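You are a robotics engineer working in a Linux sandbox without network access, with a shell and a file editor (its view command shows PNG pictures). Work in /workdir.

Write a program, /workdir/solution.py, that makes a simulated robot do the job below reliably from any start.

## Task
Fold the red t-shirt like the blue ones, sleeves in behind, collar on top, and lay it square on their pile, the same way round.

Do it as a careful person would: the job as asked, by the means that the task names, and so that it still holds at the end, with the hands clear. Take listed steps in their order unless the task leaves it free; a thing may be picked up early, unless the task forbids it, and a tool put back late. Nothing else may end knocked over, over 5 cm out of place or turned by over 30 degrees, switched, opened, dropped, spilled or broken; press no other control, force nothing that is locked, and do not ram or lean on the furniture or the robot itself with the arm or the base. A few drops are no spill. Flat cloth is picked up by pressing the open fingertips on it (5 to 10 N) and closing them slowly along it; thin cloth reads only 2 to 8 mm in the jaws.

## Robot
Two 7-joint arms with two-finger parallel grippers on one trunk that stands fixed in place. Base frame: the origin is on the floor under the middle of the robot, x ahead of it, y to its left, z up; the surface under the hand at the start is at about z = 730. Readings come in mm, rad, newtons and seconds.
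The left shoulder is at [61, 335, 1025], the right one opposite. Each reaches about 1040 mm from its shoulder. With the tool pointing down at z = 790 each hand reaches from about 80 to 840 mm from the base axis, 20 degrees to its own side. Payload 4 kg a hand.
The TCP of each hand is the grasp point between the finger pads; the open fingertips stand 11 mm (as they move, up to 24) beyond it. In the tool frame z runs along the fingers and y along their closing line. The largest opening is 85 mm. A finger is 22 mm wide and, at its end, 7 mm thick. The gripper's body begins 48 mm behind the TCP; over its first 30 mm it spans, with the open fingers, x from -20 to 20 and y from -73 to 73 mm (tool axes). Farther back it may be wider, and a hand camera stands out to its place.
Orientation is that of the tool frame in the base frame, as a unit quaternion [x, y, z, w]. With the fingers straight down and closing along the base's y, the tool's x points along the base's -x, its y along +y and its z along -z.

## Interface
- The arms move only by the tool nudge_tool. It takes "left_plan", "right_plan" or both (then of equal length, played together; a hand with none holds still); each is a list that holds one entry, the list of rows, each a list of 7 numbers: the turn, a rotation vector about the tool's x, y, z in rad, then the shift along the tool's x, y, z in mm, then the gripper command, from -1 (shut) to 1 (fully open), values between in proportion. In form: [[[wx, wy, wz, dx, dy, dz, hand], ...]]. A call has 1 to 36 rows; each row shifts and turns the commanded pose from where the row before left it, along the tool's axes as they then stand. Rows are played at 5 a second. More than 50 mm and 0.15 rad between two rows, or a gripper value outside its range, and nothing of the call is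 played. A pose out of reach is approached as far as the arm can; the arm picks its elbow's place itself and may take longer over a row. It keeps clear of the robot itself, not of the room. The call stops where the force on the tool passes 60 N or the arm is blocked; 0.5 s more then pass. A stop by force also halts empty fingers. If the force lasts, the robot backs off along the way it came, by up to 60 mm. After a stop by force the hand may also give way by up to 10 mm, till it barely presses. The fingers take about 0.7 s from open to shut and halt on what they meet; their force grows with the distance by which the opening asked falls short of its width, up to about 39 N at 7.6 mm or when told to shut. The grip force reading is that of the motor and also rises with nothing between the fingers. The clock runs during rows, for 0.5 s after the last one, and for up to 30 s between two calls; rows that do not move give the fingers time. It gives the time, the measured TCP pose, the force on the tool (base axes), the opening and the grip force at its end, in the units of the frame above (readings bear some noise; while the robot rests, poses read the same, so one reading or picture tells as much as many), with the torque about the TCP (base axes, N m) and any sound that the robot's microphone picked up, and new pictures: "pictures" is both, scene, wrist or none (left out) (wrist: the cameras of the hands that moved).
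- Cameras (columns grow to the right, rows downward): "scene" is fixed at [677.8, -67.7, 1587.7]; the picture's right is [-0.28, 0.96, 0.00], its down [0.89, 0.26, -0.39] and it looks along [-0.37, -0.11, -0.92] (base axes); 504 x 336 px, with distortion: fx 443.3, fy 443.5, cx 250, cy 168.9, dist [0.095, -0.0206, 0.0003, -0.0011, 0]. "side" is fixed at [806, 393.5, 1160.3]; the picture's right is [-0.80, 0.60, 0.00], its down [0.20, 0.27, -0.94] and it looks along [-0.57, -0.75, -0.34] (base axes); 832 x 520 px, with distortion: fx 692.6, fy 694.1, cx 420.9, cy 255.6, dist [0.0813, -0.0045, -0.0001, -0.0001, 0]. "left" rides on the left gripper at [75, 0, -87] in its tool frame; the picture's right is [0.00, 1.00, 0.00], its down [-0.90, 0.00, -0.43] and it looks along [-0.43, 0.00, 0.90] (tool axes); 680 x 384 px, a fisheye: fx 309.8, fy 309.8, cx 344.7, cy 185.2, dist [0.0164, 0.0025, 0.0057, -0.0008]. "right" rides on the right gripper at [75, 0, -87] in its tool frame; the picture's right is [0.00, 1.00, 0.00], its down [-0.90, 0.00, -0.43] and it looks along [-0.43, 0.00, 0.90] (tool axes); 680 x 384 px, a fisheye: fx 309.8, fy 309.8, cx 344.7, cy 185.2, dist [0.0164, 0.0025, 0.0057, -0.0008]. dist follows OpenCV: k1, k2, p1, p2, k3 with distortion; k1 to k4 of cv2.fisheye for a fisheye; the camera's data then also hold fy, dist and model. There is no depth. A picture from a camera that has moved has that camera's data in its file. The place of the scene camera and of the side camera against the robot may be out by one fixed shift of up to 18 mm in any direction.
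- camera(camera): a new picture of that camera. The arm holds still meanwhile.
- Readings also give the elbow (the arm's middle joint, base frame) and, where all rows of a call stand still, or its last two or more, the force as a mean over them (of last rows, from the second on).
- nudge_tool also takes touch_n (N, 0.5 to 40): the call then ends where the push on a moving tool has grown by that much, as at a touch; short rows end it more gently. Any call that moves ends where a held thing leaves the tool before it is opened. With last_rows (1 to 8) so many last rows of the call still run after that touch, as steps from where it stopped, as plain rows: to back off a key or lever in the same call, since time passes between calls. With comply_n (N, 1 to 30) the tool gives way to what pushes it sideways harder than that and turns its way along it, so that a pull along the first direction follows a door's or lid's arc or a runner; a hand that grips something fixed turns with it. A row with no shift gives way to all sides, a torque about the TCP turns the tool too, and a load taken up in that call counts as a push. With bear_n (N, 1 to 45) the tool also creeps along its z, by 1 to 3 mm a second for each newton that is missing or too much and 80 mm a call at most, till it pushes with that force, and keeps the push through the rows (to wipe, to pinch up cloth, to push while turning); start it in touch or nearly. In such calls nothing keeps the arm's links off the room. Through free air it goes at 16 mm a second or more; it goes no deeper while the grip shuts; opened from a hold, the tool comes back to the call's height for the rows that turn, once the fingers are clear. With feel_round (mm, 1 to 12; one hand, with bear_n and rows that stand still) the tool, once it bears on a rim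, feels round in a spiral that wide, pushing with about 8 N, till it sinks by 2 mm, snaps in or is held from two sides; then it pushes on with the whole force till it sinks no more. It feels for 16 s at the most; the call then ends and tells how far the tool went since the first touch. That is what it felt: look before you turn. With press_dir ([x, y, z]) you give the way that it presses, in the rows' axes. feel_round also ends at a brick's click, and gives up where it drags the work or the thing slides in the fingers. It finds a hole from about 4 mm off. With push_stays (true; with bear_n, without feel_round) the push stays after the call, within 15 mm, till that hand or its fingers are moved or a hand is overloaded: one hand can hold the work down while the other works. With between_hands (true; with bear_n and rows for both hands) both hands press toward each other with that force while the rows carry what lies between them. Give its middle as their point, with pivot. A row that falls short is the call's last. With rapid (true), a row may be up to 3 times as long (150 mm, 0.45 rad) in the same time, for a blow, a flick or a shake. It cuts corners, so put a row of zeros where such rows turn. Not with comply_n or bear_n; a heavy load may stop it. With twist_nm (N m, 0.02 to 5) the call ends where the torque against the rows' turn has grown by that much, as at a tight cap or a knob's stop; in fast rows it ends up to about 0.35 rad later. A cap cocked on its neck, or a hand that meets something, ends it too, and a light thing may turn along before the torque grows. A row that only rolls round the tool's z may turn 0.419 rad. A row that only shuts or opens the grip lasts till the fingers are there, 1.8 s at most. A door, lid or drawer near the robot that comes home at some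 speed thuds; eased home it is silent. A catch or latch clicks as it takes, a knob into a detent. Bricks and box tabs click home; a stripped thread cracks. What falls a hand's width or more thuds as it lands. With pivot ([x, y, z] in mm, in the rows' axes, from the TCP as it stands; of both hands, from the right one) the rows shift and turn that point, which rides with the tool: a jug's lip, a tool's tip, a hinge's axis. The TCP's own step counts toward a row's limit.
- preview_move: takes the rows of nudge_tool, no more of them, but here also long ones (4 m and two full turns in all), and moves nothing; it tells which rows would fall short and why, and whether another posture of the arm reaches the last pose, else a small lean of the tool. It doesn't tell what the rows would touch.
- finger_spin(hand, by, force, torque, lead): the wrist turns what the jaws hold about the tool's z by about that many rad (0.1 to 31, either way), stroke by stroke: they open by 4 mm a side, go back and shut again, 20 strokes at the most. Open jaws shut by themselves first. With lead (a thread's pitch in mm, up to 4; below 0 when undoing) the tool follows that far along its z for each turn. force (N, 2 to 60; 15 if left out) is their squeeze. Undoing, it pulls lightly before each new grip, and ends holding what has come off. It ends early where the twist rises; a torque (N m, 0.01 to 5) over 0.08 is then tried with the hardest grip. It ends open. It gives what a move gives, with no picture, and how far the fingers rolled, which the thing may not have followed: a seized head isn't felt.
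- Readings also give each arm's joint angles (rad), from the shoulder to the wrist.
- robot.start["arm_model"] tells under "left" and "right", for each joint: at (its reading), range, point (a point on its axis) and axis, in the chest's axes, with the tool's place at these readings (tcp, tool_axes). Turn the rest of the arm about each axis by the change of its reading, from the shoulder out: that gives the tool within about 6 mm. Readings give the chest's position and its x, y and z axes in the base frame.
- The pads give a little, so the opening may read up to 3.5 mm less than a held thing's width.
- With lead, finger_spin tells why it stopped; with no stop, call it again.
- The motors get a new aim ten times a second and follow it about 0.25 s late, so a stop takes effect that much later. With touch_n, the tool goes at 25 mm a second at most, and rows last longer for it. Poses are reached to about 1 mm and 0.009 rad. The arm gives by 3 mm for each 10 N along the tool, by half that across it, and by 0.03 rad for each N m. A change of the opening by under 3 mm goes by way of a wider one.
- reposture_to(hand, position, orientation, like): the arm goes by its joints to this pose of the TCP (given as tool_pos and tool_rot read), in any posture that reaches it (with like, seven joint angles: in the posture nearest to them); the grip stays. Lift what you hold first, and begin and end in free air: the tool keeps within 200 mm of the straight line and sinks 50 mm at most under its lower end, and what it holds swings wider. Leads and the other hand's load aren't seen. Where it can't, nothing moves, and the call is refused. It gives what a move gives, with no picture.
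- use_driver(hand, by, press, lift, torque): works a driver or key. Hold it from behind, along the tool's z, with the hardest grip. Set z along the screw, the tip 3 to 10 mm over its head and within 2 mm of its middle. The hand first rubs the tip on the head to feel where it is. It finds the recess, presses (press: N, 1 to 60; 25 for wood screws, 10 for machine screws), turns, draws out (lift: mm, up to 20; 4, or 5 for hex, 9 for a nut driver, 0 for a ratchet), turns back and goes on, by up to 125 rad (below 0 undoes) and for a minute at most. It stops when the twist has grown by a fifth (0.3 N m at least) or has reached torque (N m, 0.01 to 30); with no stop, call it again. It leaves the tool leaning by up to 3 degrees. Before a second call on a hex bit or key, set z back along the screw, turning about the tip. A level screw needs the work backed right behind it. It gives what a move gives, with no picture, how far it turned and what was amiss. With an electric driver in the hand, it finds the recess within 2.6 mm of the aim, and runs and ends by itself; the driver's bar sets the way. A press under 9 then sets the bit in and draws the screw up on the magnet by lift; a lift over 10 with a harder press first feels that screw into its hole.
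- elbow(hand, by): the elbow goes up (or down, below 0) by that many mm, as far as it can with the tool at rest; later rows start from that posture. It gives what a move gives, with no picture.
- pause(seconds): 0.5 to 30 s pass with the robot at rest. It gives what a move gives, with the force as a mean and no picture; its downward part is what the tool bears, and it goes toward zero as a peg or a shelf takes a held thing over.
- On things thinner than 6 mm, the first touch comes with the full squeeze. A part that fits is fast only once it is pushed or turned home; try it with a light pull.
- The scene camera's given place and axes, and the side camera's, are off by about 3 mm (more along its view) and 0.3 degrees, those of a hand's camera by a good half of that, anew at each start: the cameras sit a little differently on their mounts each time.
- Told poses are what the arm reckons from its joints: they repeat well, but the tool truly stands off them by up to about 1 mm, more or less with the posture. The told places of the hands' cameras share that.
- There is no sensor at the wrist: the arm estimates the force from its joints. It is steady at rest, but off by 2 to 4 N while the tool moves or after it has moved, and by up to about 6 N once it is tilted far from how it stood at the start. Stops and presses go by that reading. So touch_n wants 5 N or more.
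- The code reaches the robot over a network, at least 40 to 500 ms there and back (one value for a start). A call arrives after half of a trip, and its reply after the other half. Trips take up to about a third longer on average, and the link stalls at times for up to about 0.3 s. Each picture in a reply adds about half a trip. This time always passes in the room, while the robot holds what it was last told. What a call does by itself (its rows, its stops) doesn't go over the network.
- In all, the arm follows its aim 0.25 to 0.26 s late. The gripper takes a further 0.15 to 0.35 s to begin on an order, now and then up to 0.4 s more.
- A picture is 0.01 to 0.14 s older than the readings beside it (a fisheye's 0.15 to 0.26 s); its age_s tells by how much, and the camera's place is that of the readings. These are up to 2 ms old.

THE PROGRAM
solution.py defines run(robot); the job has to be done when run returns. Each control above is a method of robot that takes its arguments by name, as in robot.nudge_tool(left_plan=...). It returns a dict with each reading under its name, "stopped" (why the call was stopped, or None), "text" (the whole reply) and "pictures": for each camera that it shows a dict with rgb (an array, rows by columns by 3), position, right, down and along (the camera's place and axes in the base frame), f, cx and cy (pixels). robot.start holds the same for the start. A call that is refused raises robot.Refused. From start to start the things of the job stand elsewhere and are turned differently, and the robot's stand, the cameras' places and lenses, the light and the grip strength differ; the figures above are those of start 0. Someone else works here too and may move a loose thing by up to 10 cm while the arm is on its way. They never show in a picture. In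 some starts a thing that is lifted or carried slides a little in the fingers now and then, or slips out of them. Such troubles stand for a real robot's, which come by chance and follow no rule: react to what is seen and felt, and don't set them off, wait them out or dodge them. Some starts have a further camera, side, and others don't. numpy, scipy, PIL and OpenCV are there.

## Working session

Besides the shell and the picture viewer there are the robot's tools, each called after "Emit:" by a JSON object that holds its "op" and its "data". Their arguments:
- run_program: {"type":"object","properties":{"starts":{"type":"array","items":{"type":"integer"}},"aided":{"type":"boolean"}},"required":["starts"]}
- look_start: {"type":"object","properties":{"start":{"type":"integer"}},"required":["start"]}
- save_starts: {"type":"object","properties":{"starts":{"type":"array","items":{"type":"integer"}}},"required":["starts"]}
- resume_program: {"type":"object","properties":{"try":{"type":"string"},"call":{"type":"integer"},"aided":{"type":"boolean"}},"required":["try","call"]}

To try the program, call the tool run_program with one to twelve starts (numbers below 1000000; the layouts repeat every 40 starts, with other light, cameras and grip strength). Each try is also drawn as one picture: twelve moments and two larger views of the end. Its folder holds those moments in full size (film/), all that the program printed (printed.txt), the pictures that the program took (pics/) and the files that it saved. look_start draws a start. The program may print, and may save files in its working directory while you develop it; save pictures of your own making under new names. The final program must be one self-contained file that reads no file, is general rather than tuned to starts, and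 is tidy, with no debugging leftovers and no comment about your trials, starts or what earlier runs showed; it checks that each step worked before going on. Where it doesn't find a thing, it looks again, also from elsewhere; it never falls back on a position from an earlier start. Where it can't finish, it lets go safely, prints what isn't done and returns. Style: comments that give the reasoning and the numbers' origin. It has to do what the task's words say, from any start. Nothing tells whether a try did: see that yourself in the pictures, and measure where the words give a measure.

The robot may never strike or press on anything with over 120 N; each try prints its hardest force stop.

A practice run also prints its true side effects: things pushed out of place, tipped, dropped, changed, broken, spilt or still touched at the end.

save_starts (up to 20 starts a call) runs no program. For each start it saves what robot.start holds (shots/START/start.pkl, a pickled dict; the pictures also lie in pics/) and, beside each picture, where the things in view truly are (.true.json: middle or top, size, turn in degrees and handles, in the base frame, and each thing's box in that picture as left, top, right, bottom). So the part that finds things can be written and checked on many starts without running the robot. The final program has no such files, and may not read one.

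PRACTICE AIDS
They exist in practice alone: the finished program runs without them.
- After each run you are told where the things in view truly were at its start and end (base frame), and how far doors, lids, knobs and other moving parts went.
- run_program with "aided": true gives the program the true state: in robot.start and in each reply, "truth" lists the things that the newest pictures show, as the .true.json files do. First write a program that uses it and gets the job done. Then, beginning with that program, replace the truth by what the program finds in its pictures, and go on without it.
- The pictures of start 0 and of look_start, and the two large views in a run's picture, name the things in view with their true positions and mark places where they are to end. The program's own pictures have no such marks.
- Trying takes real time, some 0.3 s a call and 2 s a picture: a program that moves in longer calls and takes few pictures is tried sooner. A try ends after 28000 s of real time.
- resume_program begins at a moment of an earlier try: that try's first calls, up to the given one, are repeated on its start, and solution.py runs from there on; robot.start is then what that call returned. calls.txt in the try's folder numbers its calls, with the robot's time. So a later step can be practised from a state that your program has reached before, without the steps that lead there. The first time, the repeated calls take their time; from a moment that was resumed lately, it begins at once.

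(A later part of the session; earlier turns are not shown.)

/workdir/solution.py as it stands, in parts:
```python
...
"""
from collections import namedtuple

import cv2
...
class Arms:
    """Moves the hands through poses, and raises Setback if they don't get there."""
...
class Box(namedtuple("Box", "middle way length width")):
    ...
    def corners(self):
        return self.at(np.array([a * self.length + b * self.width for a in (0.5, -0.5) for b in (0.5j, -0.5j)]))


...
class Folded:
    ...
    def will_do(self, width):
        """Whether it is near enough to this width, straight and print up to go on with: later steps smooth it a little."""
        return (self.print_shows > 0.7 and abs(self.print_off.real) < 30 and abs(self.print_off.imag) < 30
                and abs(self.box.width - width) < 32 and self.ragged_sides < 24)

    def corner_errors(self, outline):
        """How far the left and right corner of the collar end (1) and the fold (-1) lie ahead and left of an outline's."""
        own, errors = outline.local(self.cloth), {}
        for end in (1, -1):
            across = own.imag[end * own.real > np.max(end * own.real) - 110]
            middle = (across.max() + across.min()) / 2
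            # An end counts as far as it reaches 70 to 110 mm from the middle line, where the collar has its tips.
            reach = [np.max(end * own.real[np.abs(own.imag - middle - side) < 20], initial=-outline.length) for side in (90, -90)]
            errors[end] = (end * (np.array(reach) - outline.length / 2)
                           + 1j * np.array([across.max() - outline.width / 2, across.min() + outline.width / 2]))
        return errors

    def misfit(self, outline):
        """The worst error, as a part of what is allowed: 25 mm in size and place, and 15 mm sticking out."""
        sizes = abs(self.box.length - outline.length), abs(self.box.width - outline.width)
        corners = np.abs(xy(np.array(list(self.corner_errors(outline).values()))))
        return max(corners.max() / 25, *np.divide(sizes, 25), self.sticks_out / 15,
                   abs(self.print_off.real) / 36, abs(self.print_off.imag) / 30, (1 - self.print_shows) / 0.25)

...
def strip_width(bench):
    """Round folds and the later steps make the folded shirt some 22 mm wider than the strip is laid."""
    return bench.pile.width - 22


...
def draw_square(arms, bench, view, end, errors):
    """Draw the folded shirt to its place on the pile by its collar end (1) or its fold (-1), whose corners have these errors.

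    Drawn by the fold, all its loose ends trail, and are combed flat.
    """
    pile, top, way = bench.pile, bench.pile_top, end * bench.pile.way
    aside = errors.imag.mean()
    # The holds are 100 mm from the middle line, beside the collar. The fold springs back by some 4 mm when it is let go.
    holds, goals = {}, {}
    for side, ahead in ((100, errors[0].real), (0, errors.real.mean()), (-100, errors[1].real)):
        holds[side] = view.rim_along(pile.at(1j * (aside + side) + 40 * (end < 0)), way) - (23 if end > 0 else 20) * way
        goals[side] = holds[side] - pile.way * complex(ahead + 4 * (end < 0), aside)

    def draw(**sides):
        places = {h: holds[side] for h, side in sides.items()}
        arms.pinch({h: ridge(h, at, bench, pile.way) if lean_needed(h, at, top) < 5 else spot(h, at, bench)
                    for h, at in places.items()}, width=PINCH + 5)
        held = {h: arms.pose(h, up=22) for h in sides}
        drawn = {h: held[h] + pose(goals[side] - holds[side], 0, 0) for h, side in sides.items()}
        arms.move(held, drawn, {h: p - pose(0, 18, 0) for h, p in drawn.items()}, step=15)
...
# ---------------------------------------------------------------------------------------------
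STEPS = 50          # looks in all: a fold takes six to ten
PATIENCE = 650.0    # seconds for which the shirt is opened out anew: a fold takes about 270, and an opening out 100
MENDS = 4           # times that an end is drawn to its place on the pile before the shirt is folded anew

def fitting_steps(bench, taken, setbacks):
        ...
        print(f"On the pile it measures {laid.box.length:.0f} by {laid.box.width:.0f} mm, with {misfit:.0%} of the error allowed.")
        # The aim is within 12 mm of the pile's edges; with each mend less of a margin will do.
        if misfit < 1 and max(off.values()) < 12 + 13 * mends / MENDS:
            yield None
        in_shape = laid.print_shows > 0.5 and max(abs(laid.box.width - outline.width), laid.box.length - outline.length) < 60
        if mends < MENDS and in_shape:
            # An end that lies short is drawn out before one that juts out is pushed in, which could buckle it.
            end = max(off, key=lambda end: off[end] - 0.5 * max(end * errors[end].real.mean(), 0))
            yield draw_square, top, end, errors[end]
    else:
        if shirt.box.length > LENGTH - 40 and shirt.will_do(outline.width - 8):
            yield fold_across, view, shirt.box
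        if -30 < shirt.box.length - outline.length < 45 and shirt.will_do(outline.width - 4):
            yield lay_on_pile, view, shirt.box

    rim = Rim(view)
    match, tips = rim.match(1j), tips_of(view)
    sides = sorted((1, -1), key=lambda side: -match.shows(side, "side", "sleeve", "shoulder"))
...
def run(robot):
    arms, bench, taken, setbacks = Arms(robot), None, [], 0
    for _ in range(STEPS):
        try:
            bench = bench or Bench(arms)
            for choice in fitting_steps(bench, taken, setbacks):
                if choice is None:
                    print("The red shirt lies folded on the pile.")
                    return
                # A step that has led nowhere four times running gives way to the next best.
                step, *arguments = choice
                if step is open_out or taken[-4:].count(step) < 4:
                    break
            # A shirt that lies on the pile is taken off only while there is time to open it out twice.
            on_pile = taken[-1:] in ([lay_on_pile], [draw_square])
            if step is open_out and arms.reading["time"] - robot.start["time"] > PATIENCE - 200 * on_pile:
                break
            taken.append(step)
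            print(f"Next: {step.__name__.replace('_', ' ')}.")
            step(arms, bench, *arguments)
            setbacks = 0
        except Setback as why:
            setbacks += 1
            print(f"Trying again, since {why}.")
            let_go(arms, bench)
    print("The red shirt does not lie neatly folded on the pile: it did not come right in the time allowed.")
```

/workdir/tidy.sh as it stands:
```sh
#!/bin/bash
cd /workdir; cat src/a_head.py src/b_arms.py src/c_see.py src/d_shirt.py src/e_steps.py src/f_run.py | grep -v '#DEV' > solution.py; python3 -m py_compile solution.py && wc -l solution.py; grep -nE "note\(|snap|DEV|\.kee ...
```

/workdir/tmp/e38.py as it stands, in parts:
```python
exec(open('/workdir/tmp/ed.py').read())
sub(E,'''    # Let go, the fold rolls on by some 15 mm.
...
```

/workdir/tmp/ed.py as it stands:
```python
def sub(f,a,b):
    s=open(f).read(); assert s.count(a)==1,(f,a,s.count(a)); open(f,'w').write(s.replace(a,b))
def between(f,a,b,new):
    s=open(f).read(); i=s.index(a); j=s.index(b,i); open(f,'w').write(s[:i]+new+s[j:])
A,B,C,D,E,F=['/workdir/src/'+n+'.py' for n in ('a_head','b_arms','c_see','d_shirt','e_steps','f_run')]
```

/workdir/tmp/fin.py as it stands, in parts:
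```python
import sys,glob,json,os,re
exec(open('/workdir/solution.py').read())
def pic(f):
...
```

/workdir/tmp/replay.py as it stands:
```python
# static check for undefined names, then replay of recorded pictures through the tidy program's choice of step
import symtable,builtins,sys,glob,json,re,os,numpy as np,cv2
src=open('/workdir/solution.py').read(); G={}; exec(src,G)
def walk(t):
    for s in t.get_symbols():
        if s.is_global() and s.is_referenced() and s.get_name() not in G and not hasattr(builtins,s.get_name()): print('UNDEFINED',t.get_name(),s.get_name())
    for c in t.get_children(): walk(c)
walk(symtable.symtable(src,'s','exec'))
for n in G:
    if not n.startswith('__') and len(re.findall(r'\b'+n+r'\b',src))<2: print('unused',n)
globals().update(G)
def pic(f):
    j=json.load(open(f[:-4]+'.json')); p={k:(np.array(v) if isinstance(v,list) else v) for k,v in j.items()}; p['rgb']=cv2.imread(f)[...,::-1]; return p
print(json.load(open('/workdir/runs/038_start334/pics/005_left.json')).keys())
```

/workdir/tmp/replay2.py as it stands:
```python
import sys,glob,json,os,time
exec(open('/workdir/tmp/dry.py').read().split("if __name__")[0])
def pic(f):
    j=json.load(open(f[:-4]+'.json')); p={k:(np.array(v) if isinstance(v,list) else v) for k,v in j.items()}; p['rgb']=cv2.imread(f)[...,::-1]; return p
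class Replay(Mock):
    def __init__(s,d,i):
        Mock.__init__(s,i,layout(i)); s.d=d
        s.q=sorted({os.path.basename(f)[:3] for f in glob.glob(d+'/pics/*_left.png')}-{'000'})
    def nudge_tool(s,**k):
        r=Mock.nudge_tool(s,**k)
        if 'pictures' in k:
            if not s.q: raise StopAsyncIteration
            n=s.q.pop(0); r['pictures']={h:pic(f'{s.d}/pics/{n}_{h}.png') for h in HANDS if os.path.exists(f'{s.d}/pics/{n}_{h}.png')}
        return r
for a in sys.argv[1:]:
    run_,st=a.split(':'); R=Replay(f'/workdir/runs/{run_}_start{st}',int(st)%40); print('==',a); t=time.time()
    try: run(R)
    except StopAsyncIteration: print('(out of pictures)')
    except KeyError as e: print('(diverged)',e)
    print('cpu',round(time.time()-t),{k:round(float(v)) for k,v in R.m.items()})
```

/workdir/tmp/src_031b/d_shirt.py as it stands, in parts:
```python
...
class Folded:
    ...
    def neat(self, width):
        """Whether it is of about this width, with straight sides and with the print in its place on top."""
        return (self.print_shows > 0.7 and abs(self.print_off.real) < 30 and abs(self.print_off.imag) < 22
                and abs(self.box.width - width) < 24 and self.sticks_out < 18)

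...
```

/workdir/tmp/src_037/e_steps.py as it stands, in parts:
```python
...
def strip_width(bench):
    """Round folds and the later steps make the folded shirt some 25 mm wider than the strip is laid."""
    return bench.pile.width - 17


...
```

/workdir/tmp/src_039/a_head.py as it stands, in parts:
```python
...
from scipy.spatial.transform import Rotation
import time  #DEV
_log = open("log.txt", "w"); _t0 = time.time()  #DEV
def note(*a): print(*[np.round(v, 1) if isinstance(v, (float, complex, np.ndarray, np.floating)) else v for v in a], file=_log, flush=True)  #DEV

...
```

View /workdir/tmp/a.png

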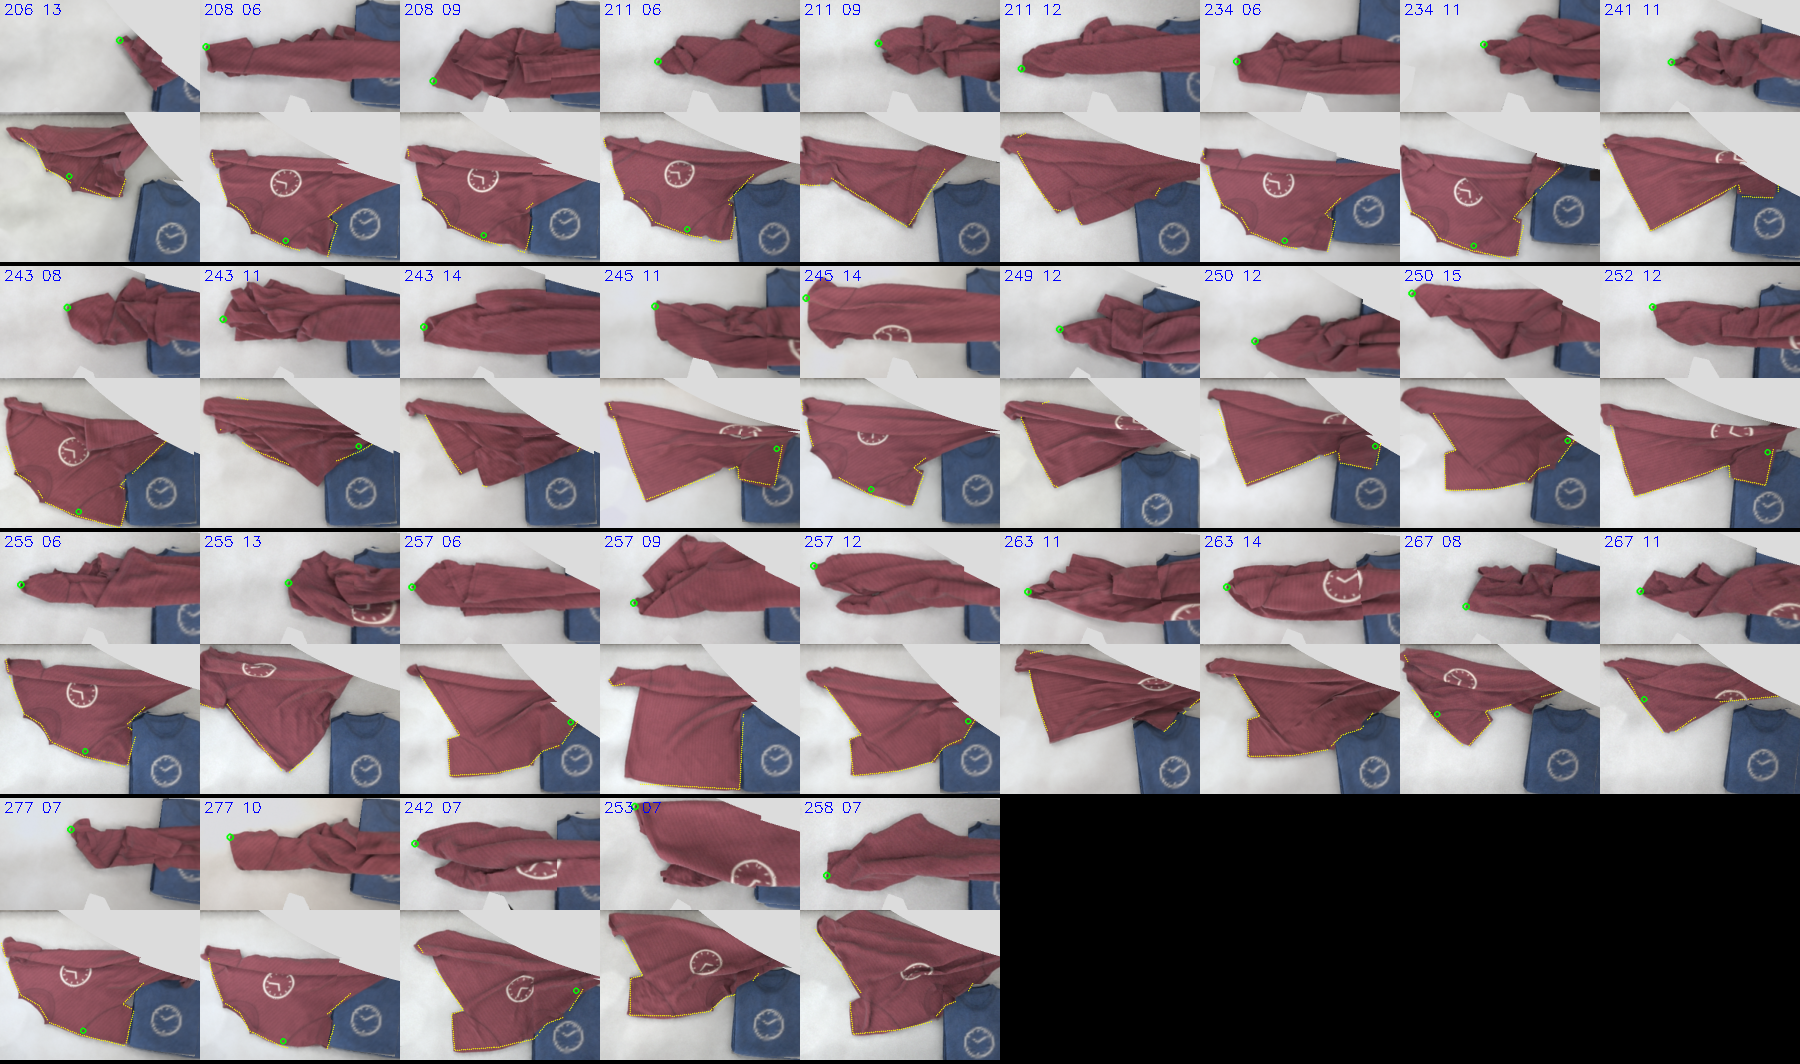

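```bash
cd /workdir && python3 - <<'E'
exec(open('tmp/ed.py').read())
sub(E,'''some 22 mm wider than the strip is laid."""
    return bench.pile.width - 22''','''some 25 mm wider than the strip is laid."""
    return bench.pile.width - 25''')
sub(E,'''    # The holds are 100 mm from the middle line, beside the collar. The fold springs back by some 4 mm when it is let go.
''','''    # The holds are 100 mm from the middle line, beside the collar.
''')
sub(E,'complex(ahead + 4 * (end < 0), aside)','complex(ahead, aside)')
sub(D,'''        return (self.print_shows > 0.7 and abs(self.print_off.real) < 30 and abs(self.print_off.imag) < 30
''','''        return (self.print_shows > 0.7 and abs(self.print_off.real) < 30 and abs(self.print_off.imag) < 22
''')
between(D,'''            # An end counts as far as''','''            errors[end] =''','''            # An end counts as far as it reaches 50 to 110 mm from the middle line, where the collar has its tips.
            reach = [np.max(end * own.real[np.abs(own.imag - middle - side) < 30], initial=-outline.length) for side in (80, -80)]
''')
between(D,'''        return max(corners.max() / 25''','\0' if False else '''(1 - self.print_shows) / 0.25)''','''        # Cloth that bulges beyond the collar puts the print back, and that counts sooner than a collar lying a little short.
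        return max(corners.max() / 25, *np.divide(sizes, 25), self.sticks_out / 15,
                   abs(self.print_off.real - 6) / 28, abs(self.print_off.imag) / 27, ''')
sub(F,'''            yield draw_square, top, end, errors[end]
''','''            # Once the shirt lies spread, its other end follows a draw by 0.7 of the way: both are left equally far off.
            share = np.clip((0.7 * errors[end] - errors[-end]).real.mean() / 1.7, -10, 10) if mends else 0
            yield draw_square, top, end, errors[end] - share
''')
sub(F,'MENDS = 4 ','MENDS = 5 ')
sub(F,'PATIENCE = 650.0    #','PATIENCE = 1800.0   #')
sub(F,'STEPS = 50 ','STEPS = 60 ')
E
./tidy.sh 2>/dev/null; cp solution.py tmp/solution_final.py; diff tmp/solution_039.py solution.py; python3 tmp/replay.py; python3 tmp/seq.py 039:419 039:429 039:425 039:421 039:416 039:422 039:424 039:430 039:432 039:438 039:435 | grep -v " pk"
```

```text
1248 solution.py
python3.13: No module named pyflakes
755c755
<         return (self.print_shows > 0.7 and abs(self.print_off.real) < 30 and abs(self.print_off.imag) < 30
---
>         return (self.print_shows > 0.7 and abs(self.print_off.real) < 30 and abs(self.print_off.imag) < 22
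764,765c764,765
<             # An end counts as far as it reaches 70 to 110 mm from the middle line, where the collar has its tips.
<             reach = [np.max(end * own.real[np.abs(own.imag - middle - side) < 20], initial=-outline.length) for side in (90, -90)]
---
>             # An end counts as far as it reaches 50 to 110 mm from the middle line, where the collar has its tips.
>             reach = [np.max(end * own.real[np.abs(own.imag - middle - side) < 30], initial=-outline.length) for side in (80, -80)]
773a774
>         # Cloth that bulges beyond the collar puts the print back, and that counts sooner than a collar lying a little short.
775c776
<                    abs(self.print_off.real) / 36, abs(self.print_off.imag) / 30, (1 - self.print_shows) / 0.25)
---
>                    abs(self.print_off.real - 6) / 28, abs(self.print_off.imag) / 27, (1 - self.print_shows) / 0.25)
996,997c997,998
<     """Round folds and the later steps make the folded shirt some 22 mm wider than the strip is laid."""
<     return bench.pile.width - 22
---
>     """Round folds and the later steps make the folded shirt some 25 mm wider than the strip is laid."""
>     return bench.pile.width - 25
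1097c1098
<     # The holds are 100 mm from the middle line, beside the collar. The fold springs back by some 4 mm when it is let go.
---
>     # The holds are 100 mm from the middle line, beside the collar.
1101c1102
<         goals[side] = holds[side] - pile.way * complex(ahead + 4 * (end < 0), aside)
---
>         goals[side] = holds[side] - pile.way * complex(ahead, aside)
1153,1155c1154,1156
< STEPS = 50          # looks in all: a fold takes six to ten
< PATIENCE = 650.0    # seconds for which the shirt is opened out anew: a fold takes about 270, and an opening out 100
< MENDS = 4           # times that an end is drawn to its place on the pile before the shirt is folded anew
---
> STEPS = 60          # looks in all: a fold takes six to ten
> PATIENCE = 1800.0   # seconds for which the shirt is opened out anew: a fold takes about 270, and an opening out 100
> MENDS = 5           # times that an end is drawn to its place on the pile before the shirt is folded anew
1181c1182,1184
<             yield draw_square, top, end, errors[end]
---
>             # Once the shirt lies spread, its other end follows a draw by 0.7 of the way: both are left equally far off.
>             share = np.clip((0.7 * errors[end] - errors[-end]).real.mean() / 1.7, -10, 10) if mends else 0
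>             yield draw_square, top, end, errors[end] - share
unused run
dict_keys(['position', 'right', 'down', 'along', 'f', 'cx', 'cy', 'fy', 'dist', 'model', 'age_s'])
== 039:419
    ON 313x284 st8 po(50-4j) ps0.69 [61.-13.j 29.-12.j] [135.+23.j  76.+42.j] 372 289
    ON 372x282 st13 po(5+3j) ps0.95 [  7.-15.j -13. -4.j] [ 30.+38.j -18.+32.j] 372 289
    ON 360x286 st8 po(11+7j) ps0.91 [-21.-16.j -12. -5.j] [24.+18.j -6.+12.j] 372 289
    ON 362x288 st6 po(9+10j) ps0.82 [2.-10.j 2.+10.j] [25.+17.j  7.+10.j] 372 289
    ON 372x284 st9 po(8+14j) ps0.88 [-30. +6.j  -8.+13.j] [-11.-13.j  -5. +4.j] 372 289
== 039:429
    ON 371x305 st12 po(-18-28j) ps1.00 [-10.+38.j  -4.+18.j] [-6.+10.j  4. +2.j] 373 284
    ON 377x301 st7 po(-8-27j) ps1.00 [-0.+28.j 16.+20.j] [10.+14.j 14. +2.j] 373 284
    ON 367x297 st5 po(4-23j) ps1.00 [-4.+18.j 10. +8.j] [22.+14.j 24. +4.j] 373 284
    ON 375x297 st7 po(-9-33j) ps1.00 [-20.+16.j  -8.+10.j] [-10.+10.j  -6. +4.j] 373 284
== 039:425
    ON 397x303 st7 po(-26-24j) ps1.00 [16.-15.j  9.-14.j] [7.-2.j 1.-9.j] 376 290
== 039:421
    ON 298x289 st11 po(92+6j) ps1.00 [51.-2.j 42.+5.j] [131.-9.j 125.+0.j] 375 288
    ON 365x306 st13 po(20+10j) ps1.00 [-15.+10.j -15. -8.j] [-3.-3.j -5.+5.j] 375 288
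    ON 374x300 st11 po(27+17j) ps1.00 [-6.+5.j  2.-6.j] [6.-2.j 3.+3.j] 375 288
== 039:416
    ON 309x284 st6 po(74-13j) ps0.91 [63.+2.j 56.+8.j] [132.-5.j 141.-1.j] 375 287
    ON 387x293 st13 po(-8-14j) ps1.00 [7.-4.j 2.+2.j] [-4.-1.j  1.+8.j] 375 287
== 039:422
    ON 336x277 st4 po(39+10j) ps0.99 [72.-8.j 95.+6.j] [134.-8.j 138.+3.j] 375 288
    ON 369x281 st3 po(4+9j) ps1.00 [-20. +5.j -10.+13.j] [-8.-9.j -4.+4.j] 375 288
    ON 378x282 st4 po(7+6j) ps1.00 [3.-5.j 2.+8.j] [1.-7.j 4.+4.j] 375 288
== 039:424
    ON 307x283 st6 po(68+3j) ps1.00 [56.-6.j 70.-2.j] [139.-11.j 138. +1.j] 375 287
    ON 372x283 st4 po(-3+0j) ps1.00 [-22.-5.j  -3.+3.j] [-1.-7.j  1.+7.j] 375 287
    ON 372x285 st4 po(13+5j) ps1.00 [-1.-5.j  5.+1.j] [12.-5.j  9.+3.j] 375 287
== 039:430
    ON 302x281 st6 po(76+9j) ps1.00 [65. -6.j 63.+11.j] [137.-3.j 138.+4.j] 372 288
    ON 368x282 st4 po(6+7j) ps1.00 [-12.+2.j  -6.+7.j] [-0.-8.j -2.+4.j] 372 288
== 039:432
    ON 283x282 st8 po(95+11j) ps1.00 [30.-5.j 36.+5.j] [139. -3.j 130.+13.j] 376 292
    ON 374x298 st12 po(6+9j) ps1.00 [-12.+7.j -10.-0.j] [-1. -9.j -9.+12.j] 376 292
== 039:438
    ON 343x289 st11 po(46+1j) ps0.99 [77. -8.j 92.+13.j] [126.-6.j 126.-4.j] 377 291
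    ON 383x286 st2 po(-1+2j) ps1.00 [-9. +5.j  2.+10.j] [-5.-3.j -2.+9.j] 377 291
== 039:435
    ON 311x303 st6 po(61-6j) ps1.00 [70.+8.j 65.+1.j] [139.+8.j 138.-6.j] 375 289
    ON 374x310 st9 po(-8-2j) ps1.00 [-16.+16.j  -3. -4.j] [-2.+1.j -1.-2.j] 375 289
    ON 372x310 st6 po(4-5j) ps1.00 [1.+15.j 7. -4.j] [14.+7.j 10.-2.j] 375 289
```

```bash
cd /workdir && python3 - <<'E'
exec(open('tmp/ed.py').read())
S='/workdir/solution.py'
sub(S,'from collections import namedtuple\n','import time\nfrom collections import namedtuple\n')
sub(S,'''    arms, bench, taken, setbacks = Arms(robot), None, [], 0
''','''    arms, bench, taken, setbacks = Arms(robot), None, [], 0
    began = time.time()
''')
sub(S,'''            taken.append(step)
''','''            # The computer's own clock limits the work too; after an opening out, a whole fold must still fit in.
            if time.time() - began > (4200 if step is open_out else 6000):
                break
            taken.append(step)
''')
E
diff tmp/solution_final.py solution.py; python3 tmp/replay2.py 039:422 | tail -4; grep -c "real=" runs/038_start334/log.txt
```

```text
14a15
> import time
1224a1226
>     began = time.time()
1238a1241,1243
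>                 break
>             # The computer's own clock limits the work too; after an opening out, a whole fold must still fit in.
>             if time.time() - began > (4200 if step is open_out else 6000):
Next: draw square.
On the pile it measures 378 by 282 mm, with 32% of the error allowed.
The red shirt lies folded on the pile.
cpu 8 {'arm': 9, 'wall': 14, 'key': 72, 'table': 53, 'far': 715, 'near': 999, 't': 225, 'roll': 0, 'lean': 96, 'front': 129}
99
```

Emit:
{"op": "run_program", "data": {"starts": [440,441,442,443,444,445,446,447,448,449,450,451]}}

```text
start 440: the program ran to its end; ended at 277 s after 84 calls; force stops 0; side effects: none; picture: runs/040_start440/film.png
truly, at the start (base frame, mm): red t-shirt middle [557.0, -108.0, 769.0], its own corners (two of the hem, then the upper outer ends) [[518.0, -235.0, 732.0], [540.0, -155.0, 732.0], [626.0, -119.0, 731.0], [439.0, -193.0, 731.0]], the middle of its top edge [562.0, 13.0, 732.0], 14% lying open; folded blue t-shirt middle [515.0, -469.0, 759.0], turned -91.0 degrees; folded blue t-shirt middle [532.0, -466.0, 739.0], turned -93.0 degrees; winding key middle [381.0, 320.0, 774.0], turned -90.0 degrees; blue cell middle [381.0, 380.0, 755.0], turned -90.0 degrees; eye loupe middle [316.0, 370.0, 748.0], turned -90.0 degrees
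truly, at the end (base frame, mm): red t-shirt middle [502.0, -461.0, 781.0], its own corners (two of the hem, then the upper outer ends) [[638.0, -399.0, 776.0], [633.0, -531.0, 772.0], [579.0, -409.0, 795.0], [576.0, -474.0, 775.0]], the middle of its top edge [694.0, -448.0, 771.0], 30% lying open; folded blue t-shirt middle [515.0, -469.0, 759.0], turned -91.0 degrees; folded blue t-shirt middle [532.0, -466.0, 739.0], turned -93.0 degrees
Next: open out.
Next: fold lengthwise.
Next: fold across.
Next: lay on pile.
On the pile it measures 307 by 297 mm, with 554% of the error allowed.
Next: draw square.
On the pile it measures 377 by 292 mm, with 31% of the error allowed.
The red shirt lies folded on the pile.

start 441: the program ran to its end; ended at 424 s after 139 calls; force stops 0; side effects: none; picture: runs/040_start441/film.png
truly, at the start (base frame, mm): red t-shirt middle [510.0, -159.0, 769.0], its own corners (two of the hem, then the upper outer ends) [[457.0, -281.0, 732.0], [487.0, -204.0, 732.0], [577.0, -176.0, 731.0], [383.0, -230.0, 731.0]], the middle of its top edge [527.0, -39.0, 732.0], 14% lying open; folded blue t-shirt middle [552.0, -473.0, 759.0], turned -95.0 degrees; folded blue t-shirt middle [568.0, -477.0, 739.0], turned -98.0 degrees; winding key middle [381.0, 320.0, 774.0], turned -90.0 degrees; blue cell middle [381.0, 380.0, 755.0], turned -90.0 degrees; eye loupe middle [316.0, 370.0, 748.0], turned -90.0 degrees
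truly, at the end (base frame, mm): red t-shirt middle [604.0, -167.0, 743.0], its own corners (two of the hem, then the upper outer ends) [[281.0, 43.0, 732.0], [448.0, -26.0, 733.0], [790.0, -356.0, 765.0], [458.0, -45.0, 731.0]], the middle of its top edge [642.0, -357.0, 775.0], 35% lying open; folded blue t-shirt middle [552.0, -474.0, 759.0], turned -95.0 degrees; folded blue t-shirt middle [568.0, -477.0, 739.0], turned -98.0 degrees
Next: open out.
Next: fold lengthwise.
Next: fold across.
Next: lay on pile.
On the pile it measures 460 by 325 mm, with 596% of the error allowed.
Next: open out.
Next: open out.
The red shirt does not lie neatly folded on the pile: it did not come right in the time allowed.

start 442: the program ran to its end; ended at 318 s after 101 calls; force stops 0; side effects: none; picture: runs/040_start442/film.png
truly, at the start (base frame, mm): red t-shirt middle [582.0, 77.0, 769.0], its own corners (two of the hem, then the upper outer ends) [[545.0, -50.0, 732.0], [566.0, 30.0, 732.0], [651.0, 68.0, 731.0], [465.0, -9.0, 731.0]], the middle of its top edge [585.0, 199.0, 732.0], 14% lying open; folded blue t-shirt middle [544.0, -311.0, 759.0], turned -90.0 degrees; folded blue t-shirt middle [561.0, -308.0, 739.0], turned -93.0 degrees; winding key middle [431.0, 470.0, 774.0], turned -90.0 degrees; blue cell middle [431.0, 530.0, 755.0], turned -90.0 degrees; eye loupe middle [366.0, 520.0, 748.0], turned -90.0 degrees; duster middle [604.0, 583.0, 748.0], its own corners [[686.0, 647.0, 741.0], [695.0, 556.0, 737.0], [530.0, 589.0, 731.0], [586.0, 676.0, 731.0]], 25% lying open; blue cell middle [441.0, 605.0, 755.0], turned -90.0 degrees; grease pot middle [366.0, 590.0, 749.0], turned -90.0 degrees
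truly, at the end (base frame, mm): red t-shirt middle [539.0, -312.0, 781.0], its own corners (two of the hem, then the upper outer ends) [[674.0, -234.0, 771.0], [655.0, -383.0, 773.0], [632.0, -269.0, 787.0], [616.0, -376.0, 787.0]], the middle of its top edge [724.0, -316.0, 771.0], 28% lying open; folded blue t-shirt middle [546.0, -315.0, 759.0], turned -91.0 degrees; folded blue t-shirt middle [561.0, -308.0, 739.0], turned -93.0 degrees
Next: open out.
Next: fold lengthwise.
Next: fold across.
Next: lay on pile.
On the pile it measures 279 by 281 mm, with 544% of the error allowed.
Next: draw square.
On the pile it measures 346 by 288 mm, with 132% of the error allowed.
Next: draw square.
On the pile it measures 358 by 285 mm, with 99% of the error allowed.
Next: draw square.
On the pile it measures 359 by 287 mm, with 77% of the error allowed.
The red shirt lies folded on the pile.

start 443: the program ran to its end; ended at 293 s after 87 calls; force stops 0; side effects: none; picture: runs/040_start443/film.png
truly, at the start (base frame, mm): red t-shirt middle [546.0, -11.0, 769.0], its own corners (two of the hem, then the upper outer ends) [[495.0, -133.0, 732.0], [524.0, -56.0, 732.0], [613.0, -27.0, 731.0], [420.0, -84.0, 731.0]], the middle of its top edge [562.0, 109.0, 732.0], 14% lying open; folded blue t-shirt middle [539.0, -388.0, 759.0], turned -87.0 degrees; folded blue t-shirt middle [554.0, -381.0, 739.0], turned -90.0 degrees; winding key middle [381.0, 420.0, 774.0], turned -90.0 degrees
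truly, at the end (base frame, mm): red t-shirt middle [523.0, -388.0, 780.0], its own corners (two of the hem, then the upper outer ends) [[661.0, -317.0, 781.0], [643.0, -449.0, 779.0], [617.0, -336.0, 787.0], [590.0, -433.0, 775.0]], the middle of its top edge [712.0, -350.0, 771.0], 31% lying open; folded blue t-shirt middle [539.0, -389.0, 759.0], turned -88.0 degrees; folded blue t-shirt middle [554.0, -381.0, 739.0], turned -90.0 degrees
Next: open out.
Next: fold lengthwise.
Next: fold across.
Next: lay on pile.
On the pile it measures 346 by 296 mm, with 557% of the error allowed.
Next: draw square.
On the pile it measures 385 by 310 mm, with 80% of the error allowed.
The red shirt lies folded on the pile.

start 444: the program ran to its end; ended at 276 s after 86 calls; force stops 0; side effects: none; picture: runs/040_start444/film.png
truly, at the start (base frame, mm): red t-shirt middle [553.0, 100.0, 769.0], its own corners (two of the hem, then the upper outer ends) [[512.0, -26.0, 732.0], [535.0, 53.0, 732.0], [621.0, 89.0, 731.0], [434.0, 17.0, 731.0]], the middle of its top edge [560.0, 221.0, 732.0], 14% lying open; folded blue t-shirt middle [542.0, -266.0, 759.0], turned -92.0 degrees; folded blue t-shirt middle [558.0, -265.0, 739.0], turned -95.0 degrees; winding key middle [381.0, 520.0, 774.0], turned -90.0 degrees; blue cell middle [381.0, 580.0, 755.0], turned -90.0 degrees
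truly, at the end (base frame, mm): red t-shirt middle [532.0, -262.0, 781.0], its own corners (two of the hem, then the upper outer ends) [[663.0, -178.0, 777.0], [658.0, -369.0, 773.0], [619.0, -235.0, 780.0], [599.0, -286.0, 775.0]], the middle of its top edge [731.0, -280.0, 769.0], 31% lying open; folded blue t-shirt middle [542.0, -266.0, 759.0], turned -92.0 degrees; folded blue t-shirt middle [558.0, -265.0, 739.0], turned -95.0 degrees
Next: open out.
Next: fold lengthwise.
Next: fold across.
Next: lay on pile.
On the pile it measures 299 by 308 mm, with 543% of the error allowed.
Next: draw square.
On the pile it measures 377 by 311 mm, with 79% of the error allowed.
The red shirt lies folded on the pile.

start 445: the program ran to its end; ended at 272 s after 85 calls; force stops 0; side effects: none; picture: runs/040_start445/film.png
truly, at the start (base frame, mm): red t-shirt middle [509.0, 86.0, 769.0], its own corners (two of the hem, then the upper outer ends) [[436.0, -25.0, 732.0], [479.0, 45.0, 732.0], [572.0, 57.0, 731.0], [372.0, 37.0, 731.0]], the middle of its top edge [547.0, 201.0, 732.0], 14% lying open; folded blue t-shirt middle [551.0, -299.0, 759.0], turned -88.0 degrees; folded blue t-shirt middle [568.0, -294.0, 739.0], turned -91.0 degrees; winding key middle [381.0, 520.0, 774.0], turned -90.0 degrees; blue cell middle [381.0, 580.0, 755.0], turned -90.0 degrees
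truly, at the end (base frame, mm): red t-shirt middle [535.0, -290.0, 781.0], its own corners (two of the hem, then the upper outer ends) [[657.0, -203.0, 774.0], [666.0, -366.0, 775.0], [615.0, -248.0, 792.0], [600.0, -319.0, 774.0]], the middle of its top edge [735.0, -264.0, 771.0], 31% lying open; folded blue t-shirt middle [551.0, -299.0, 759.0], turned -88.0 degrees; folded blue t-shirt middle [568.0, -294.0, 739.0], turned -91.0 degrees
Next: open out.
Next: fold lengthwise.
Next: fold across.
Next: lay on pile.
On the pile it measures 316 by 292 mm, with 542% of the error allowed.
Next: draw square.
On the pile it measures 377 by 290 mm, with 45% of the error allowed.
The red shirt lies folded on the pile.

start 446: the program ran to its end; ended at 317 s after 105 calls; force stops 0; side effects: none; picture: runs/040_start446/film.png
truly, at the start (base frame, mm): red t-shirt middle [424.0, -351.0, 769.0], its own corners (two of the hem, then the upper outer ends) [[364.0, -469.0, 732.0], [399.0, -394.0, 732.0], [490.0, -372.0, 731.0], [293.0, -414.0, 731.0]], the middle of its top edge [450.0, -232.0, 732.0], 14% lying open; winding key middle [331.0, 70.0, 774.0], turned -90.0 degrees; blue cell middle [331.0, 130.0, 755.0], turned -90.0 degrees; eye loupe middle [266.0, 120.0, 748.0], turned -90.0 degrees; blue cell middle [341.0, 205.0, 755.0], turned -90.0 degrees; folded blue t-shirt middle [441.0, -712.0, 759.0], turned -99.0 degrees; grease pot middle [266.0, 190.0, 749.0], turned -90.0 degrees; duster middle [504.0, 183.0, 748.0], its own corners [[586.0, 247.0, 741.0], [595.0, 156.0, 737.0], [430.0, 189.0, 731.0], [486.0, 276.0, 731.0]], 25% lying open; folded blue t-shirt middle [456.0, -712.0, 739.0], turned -101.0 degrees; oil bottle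 middle [346.0, 270.0, 766.0], turned -90.0 degrees; dust blower middle [271.0, 260.0, 774.0], turned -90.0 degrees
truly, at the end (base frame, mm): red t-shirt middle [443.0, -707.0, 780.0], its own corners (two of the hem, then the upper outer ends) [[586.0, -654.0, 774.0], [553.0, -787.0, 774.0], [553.0, -673.0, 781.0], [506.0, -760.0, 777.0]], the middle of its top edge [622.0, -733.0, 771.0], 28% lying open; folded blue t-shirt middle [442.0, -718.0, 759.0], turned -99.0 degrees; folded blue t-shirt middle [458.0, -717.0, 739.0], turned -101.0 degrees
Next: open out.
Next: fold lengthwise.
Next: fold across.
Next: lay on pile.
On the pile it measures 296 by 282 mm, with 500% of the error allowed.
Next: draw square.
On the pile it measures 365 by 281 mm, with 168% of the error allowed.
Next: draw square.
On the pile it measures 363 by 285 mm, with 117% of the error allowed.
Next: draw square.
On the pile it measures 372 by 282 mm, with 68% of the error allowed.
The red shirt lies folded on the pile.

start 447: the program ran to its end; ended at 274 s after 88 calls; force stops 0; side effects: none; picture: runs/040_start447/film.png
truly, at the start (base frame, mm): red t-shirt middle [456.0, 30.0, 769.0], its own corners (two of the hem, then the upper outer ends) [[360.0, -60.0, 732.0], [418.0, -2.0, 732.0], [511.0, -12.0, 731.0], [312.0, 15.0, 731.0]], the middle of its top edge [520.0, 133.0, 732.0], 14% lying open; folded blue t-shirt middle [525.0, -316.0, 759.0], turned -83.0 degrees; folded blue t-shirt middle [540.0, -304.0, 739.0], turned -86.0 degrees; winding key middle [331.0, 470.0, 774.0], turned -90.0 degrees
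truly, at the end (base frame, mm): red t-shirt middle [513.0, -315.0, 781.0], its own corners (two of the hem, then the upper outer ends) [[642.0, -229.0, 773.0], [656.0, -384.0, 772.0], [572.0, -229.0, 797.0], [587.0, -363.0, 776.0]], the middle of its top edge [700.0, -286.0, 771.0], 30% lying open; folded blue t-shirt middle [525.0, -316.0, 759.0], turned -83.0 degrees; folded blue t-shirt middle [540.0, -304.0, 739.0], turned -86.0 degrees
Next: open out.
Next: fold lengthwise.
Next: fold across.
Next: lay on pile.
On the pile it measures 336 by 285 mm, with 561% of the error allowed.
Next: draw square.
On the pile it measures 373 by 290 mm, with 32% of the error allowed.
The red shirt lies folded on the pile.

start 448: the program ran to its end; ended at 314 s after 86 calls; force stops 0; side effects: none; picture: runs/040_start448/film.png
truly, at the start (base frame, mm): red t-shirt middle [501.0, 31.0, 769.0], its own corners (two of the hem, then the upper outer ends) [[402.0, -57.0, 732.0], [462.0, 0.0, 732.0], [554.0, -13.0, 731.0], [356.0, 20.0, 731.0]], the middle of its top edge [568.0, 132.0, 732.0], 14% lying open; folded blue t-shirt middle [602.0, -303.0, 759.0], turned -93.0 degrees; folded blue t-shirt middle [619.0, -303.0, 739.0], turned -96.0 degrees; winding key middle [431.0, 470.0, 774.0], turned -90.0 degrees
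truly, at the end (base frame, mm): red t-shirt middle [595.0, -294.0, 780.0], its own corners (two of the hem, then the upper outer ends) [[715.0, -214.0, 780.0], [719.0, -362.0, 771.0], [672.0, -265.0, 781.0], [676.0, -326.0, 776.0]], the middle of its top edge [795.0, -307.0, 765.0], 32% lying open; folded blue t-shirt middle [602.0, -303.0, 759.0], turned -93.0 degrees; folded blue t-shirt middle [619.0, -303.0, 739.0], turned -96.0 degrees
Next: open out.
Next: fold lengthwise.
Next: fold across.
Next: lay on pile.
On the pile it measures 313 by 307 mm, with 524% of the error allowed.
Next: draw square.
On the pile it measures 382 by 306 mm, with 67% of the error allowed.
The red shirt lies folded on the pile.

start 449: the program ran to its end; ended at 277 s after 83 calls; force stops 0; side effects: none; picture: runs/040_start449/film.png
truly, at the start (base frame, mm): red t-shirt middle [543.0, -50.0, 769.0], its own corners (two of the hem, then the upper outer ends) [[541.0, -182.0, 732.0], [540.0, -100.0, 732.0], [612.0, -40.0, 731.0], [453.0, -164.0, 731.0]], the middle of its top edge [515.0, 68.0, 732.0], 14% lying open; folded blue t-shirt middle [472.0, -406.0, 759.0], turned -89.0 degrees; folded blue t-shirt middle [489.0, -402.0, 739.0], turned -92.0 degrees; winding key middle [381.0, 370.0, 774.0], turned -90.0 degrees; blue cell middle [381.0, 430.0, 755.0], turned -90.0 degrees; duster middle [554.0, 483.0, 748.0], its own corners [[636.0, 547.0, 741.0], [645.0, 456.0, 737.0], [480.0, 489.0, 731.0], [536.0, 576.0, 731.0]], 25% lying open; eye loupe middle [316.0, 420.0, 748.0], turned -90.0 degrees; blue cell middle [391.0, 505.0, 755.0], turned -90.0 degrees
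truly, at the end (base frame, mm): red t-shirt middle [458.0, -408.0, 781.0], its own corners (two of the hem, then the upper outer ends) [[589.0, -328.0, 773.0], [574.0, -499.0, 782.0], [539.0, -341.0, 791.0], [514.0, -464.0, 774.0]], the middle of its top edge [655.0, -402.0, 771.0], 30% lying open; folded blue t-shirt middle [474.0, -411.0, 759.0], turned -90.0 degrees; folded blue t-shirt middle [490.0, -403.0, 739.0], turned -92.0 degrees
Next: open out.
Next: fold lengthwise.
Next: fold across.
Next: lay on pile.
On the pile it measures 332 by 280 mm, with 522% of the error allowed.
Next: draw square.
On the pile it measures 379 by 292 mm, with 96% of the error allowed.
The red shirt lies folded on the pile.

start 450: the program ran to its end; ended at 319 s after 91 calls; force stops 0; side effects: none; picture: runs/040_start450/film.png
truly, at the start (base frame, mm): red t-shirt middle [468.0, -209.0, 769.0], its own corners (two of the hem, then the upper outer ends) [[415.0, -330.0, 732.0], [446.0, -254.0, 732.0], [535.0, -227.0, 731.0], [341.0, -279.0, 731.0]], the middle of its top edge [488.0, -89.0, 732.0], 14% lying open; folded blue t-shirt middle [481.0, -516.0, 759.0], turned -95.0 degrees; folded blue t-shirt middle [497.0, -519.0, 739.0], turned -98.0 degrees
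truly, at the end (base frame, mm): red t-shirt middle [476.0, -510.0, 781.0], its own corners (two of the hem, then the upper outer ends) [[613.0, -387.0, 770.0], [579.0, -612.0, 776.0], [581.0, -447.0, 787.0], [543.0, -513.0, 775.0]], the middle of its top edge [658.0, -530.0, 771.0], 30% lying open; folded blue t-shirt middle [481.0, -516.0, 759.0], turned -95.0 degrees; folded blue t-shirt middle [497.0, -519.0, 739.0], turned -98.0 degrees
Next: open out.
Next: fold lengthwise.
Next: fold across.
Next: lay on pile.
On the pile it measures 326 by 297 mm, with 518% of the error allowed.
Next: draw square.
On the pile it measures 378 by 305 mm, with 76% of the error allowed.
Next: draw square.
On the pile it measures 369 by 302 mm, with 72% of the error allowed.
The red shirt lies folded on the pile.

start 451: the program ran to its end; ended at 266 s after 85 calls; force stops 0; side effects: none; picture: runs/040_start451/film.png
truly, at the start (base frame, mm): red t-shirt middle [536.0, 109.0, 769.0], its own corners (two of the hem, then the upper outer ends) [[460.0, 1.0, 732.0], [505.0, 70.0, 732.0], [598.0, 78.0, 731.0], [398.0, 66.0, 731.0]], the middle of its top edge [579.0, 222.0, 732.0], 14% lying open; folded blue t-shirt middle [491.0, -278.0, 759.0], turned -84.0 degrees; folded blue t-shirt middle [505.0, -267.0, 739.0], turned -87.0 degrees; winding key middle [381.0, 520.0, 774.0], turned -90.0 degrees; blue cell middle [381.0, 580.0, 755.0], turned -90.0 degrees; eye loupe middle [316.0, 570.0, 748.0], turned -90.0 degrees
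truly, at the end (base frame, mm): red t-shirt middle [472.0, -271.0, 781.0], its own corners (two of the hem, then the upper outer ends) [[601.0, -204.0, 771.0], [620.0, -328.0, 771.0], [533.0, -221.0, 794.0], [555.0, -331.0, 783.0]], the middle of its top edge [664.0, -241.0, 771.0], 29% lying open; folded blue t-shirt middle [491.0, -278.0, 759.0], turned -84.0 degrees; folded blue t-shirt middle [505.0, -267.0, 739.0], turned -87.0 degrees
Next: open out.
Next: fold lengthwise.
Next: fold across.
Next: lay on pile.
On the pile it measures 298 by 272 mm, with 570% of the error allowed.
Next: draw square.
On the pile it measures 374 by 280 mm, with 59% of the error allowed.
The red shirt lies folded on the pile.
```

```bash
cd /workdir && diff solution.py tmp/solution_final.py; cp tmp/solution_final.py solution.py && python3 -m py_compile solution.py && echo OK && wc -l solution.py && cat tmp/fin.py && cat tmp/seq.py | head -60
```

```text
15d14
< import time
1226d1224
<     began = time.time()
1241,1243d1238
<                 break
<             # The computer's own clock limits the work too; after an opening out, a whole fold must still fit in.
<             if time.time() - began > (4200 if step is open_out else 6000):
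OK
1248 solution.py
import sys,glob,json,os,re
exec(open('/workdir/solution.py').read())
def pic(f):
    j=json.load(open(f[:-4]+'.json')); p={k:(np.array(v) if isinstance(v,list) else v) for k,v in j.items()}; p['rgb']=cv2.imread(f)[...,::-1]; return p
def top(pics,lo,hi,h):
    places=np.arange(hi.real,lo.real,-1.0)[:,None]+1j*np.arange(hi.imag,lo.imag,-1.0)
    c,w=map(np.array,zip(*(seen_from(p,places,np.full(places.shape,h)) for p in pics)))
    return np.clip((c*w[...,None]).sum(0)/(w.sum(0)[...,None]+1e-30)*220,0,255).astype('u1')[...,::-1].copy()
if __name__=='__main__':
  T={416:(560,-270,-96),421:(505,-373,-86),422:(572,-339,-86),424:(482,-410,-96),425:(409,-378,-91),429:(519,-345,-89),430:(459,-461,-92),432:(499,-366,-95),435:(534,-327,-84),438:(482,-438,-87)}
  ims=[]
  for s,(x,y,t) in T.items():
    F=sorted(glob.glob(f'/workdir/runs/039_start{s}/pics/*_right.png'))[-2:]; m=complex(x,y)
    im=top([pic(f) for f in F],m-240-190j,m+240+190j,50.)
    cv2.putText(im,str(s),(3,20),0,0.7,(255,0,0),2); ims.append(im)
  cv2.imwrite('/workdir/tmp/a.png',np.vstack([np.hstack(ims[:5]),np.hstack(ims[5:])]))
import sys,glob,json,os,time
exec(open('/workdir/tmp/replay2.py').read().split("for a in sys.argv")[0])
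import builtins
ROWS=[]; _F=Folded; _survey=Bench.survey; LAST={}
def rgb(pics,lo,hi,h,c=1.5):
    places=np.arange(hi.real,lo.real,-c)[:,None]+1j*np.arange(hi.imag,lo.imag,-c)
    col,w=map(np.array,zip(*(seen_from(p,places,np.full(places.shape,h)) for p in pics)))
    return np.clip((col*w[...,None]).sum(0)/(w.sum(0)[...,None]+1e-30)*220,0,255).astype('u1')[...,::-1].copy()
_lo=Bench.look_over
def lo(s):
    LAST['p']=_lo(s); return LAST['p']
Bench.look_over=lo
def survey(s):
    v,t=_survey(s)
    if v.shows_shirt():
        o=s.pile._replace(length=s.pile.length+12,width=s.pile.width+12); m=v.places[v.red].mean()
        on=t.shows_shirt() and o.outside(m)<0
        f=Folded(t,o.way) if on else Folded(v,toward(28))
        if on or f.print_shows>0.7 and f.box.width<340 and f.box.length<430:
            c=s.pile.middle+20 if on else m; im=rgb(LAST['p'][1::2] if on else LAST['p'],c-235-235j,c+235+235j,50. if on else 10.)
            if on:
                cv2.polylines(im,[np.int32([[(c.imag+235-z.imag)/1.5,(c.real+235-z.real)/1.5] for z in o.corners()[[0,1,3,2]]])],True,(0,255,0),1)
            e=f.corner_errors(o)
            print('   ','ON' if on else 'pk',f"{f.box.length:.0f}x{f.box.width:.0f} st{f.sticks_out:.0f} po{np.round(f.print_off)} ps{f.print_shows:.2f}",*( [np.round(e[1]),np.round(e[-1]),round(o.length),round(o.width)] if on else []))
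            cv2.putText(im,CUR,(3,16),0,0.55,(255,0,0),2); ROWS[-1].append(im); KEEP.append((CUR,on,v,t,o))
    return v,t
Bench.survey=survey
KEEP=[]
if __name__=='__main__':
  for a in sys.argv[1:]:
    run_,CUR=a.split(':'); R=Replay(f'/workdir/runs/{run_}_start{CUR}',int(CUR)%40); print('==',a); ROWS.append([])
    _p=builtins.print
    def print(*x):
        if not (len(x)==1 and isinstance(x[0],str) and x[0][:2] in('Ne','On','Th')): _p(*x)
    try: run(R)
    except (StopAsyncIteration,KeyError): pass
  n=min(6,max(map(len,ROWS))); cv2.imwrite('/workdir/tmp/a.png',np.vstack([np.hstack(r[:n]+[r[0]*0]*(n-len(r))) for r in ROWS]))
```

```bash
cd /workdir && ls runs/040 | head -30; grep -n -i -E "DEV|debug|start [0-9]|run [0-9]|trial|open\(|imwrite|np\.save|import " solution.py | head -40
```

```text
15:from collections import namedtuple
17:import cv2
18:import numpy as np
19:from scipy.optimize import minimize
20:from scipy.spatial import cKDTree
21:from scipy.spatial.transform import Rotationls: cannot access 'runs/040': No such file or directory
```

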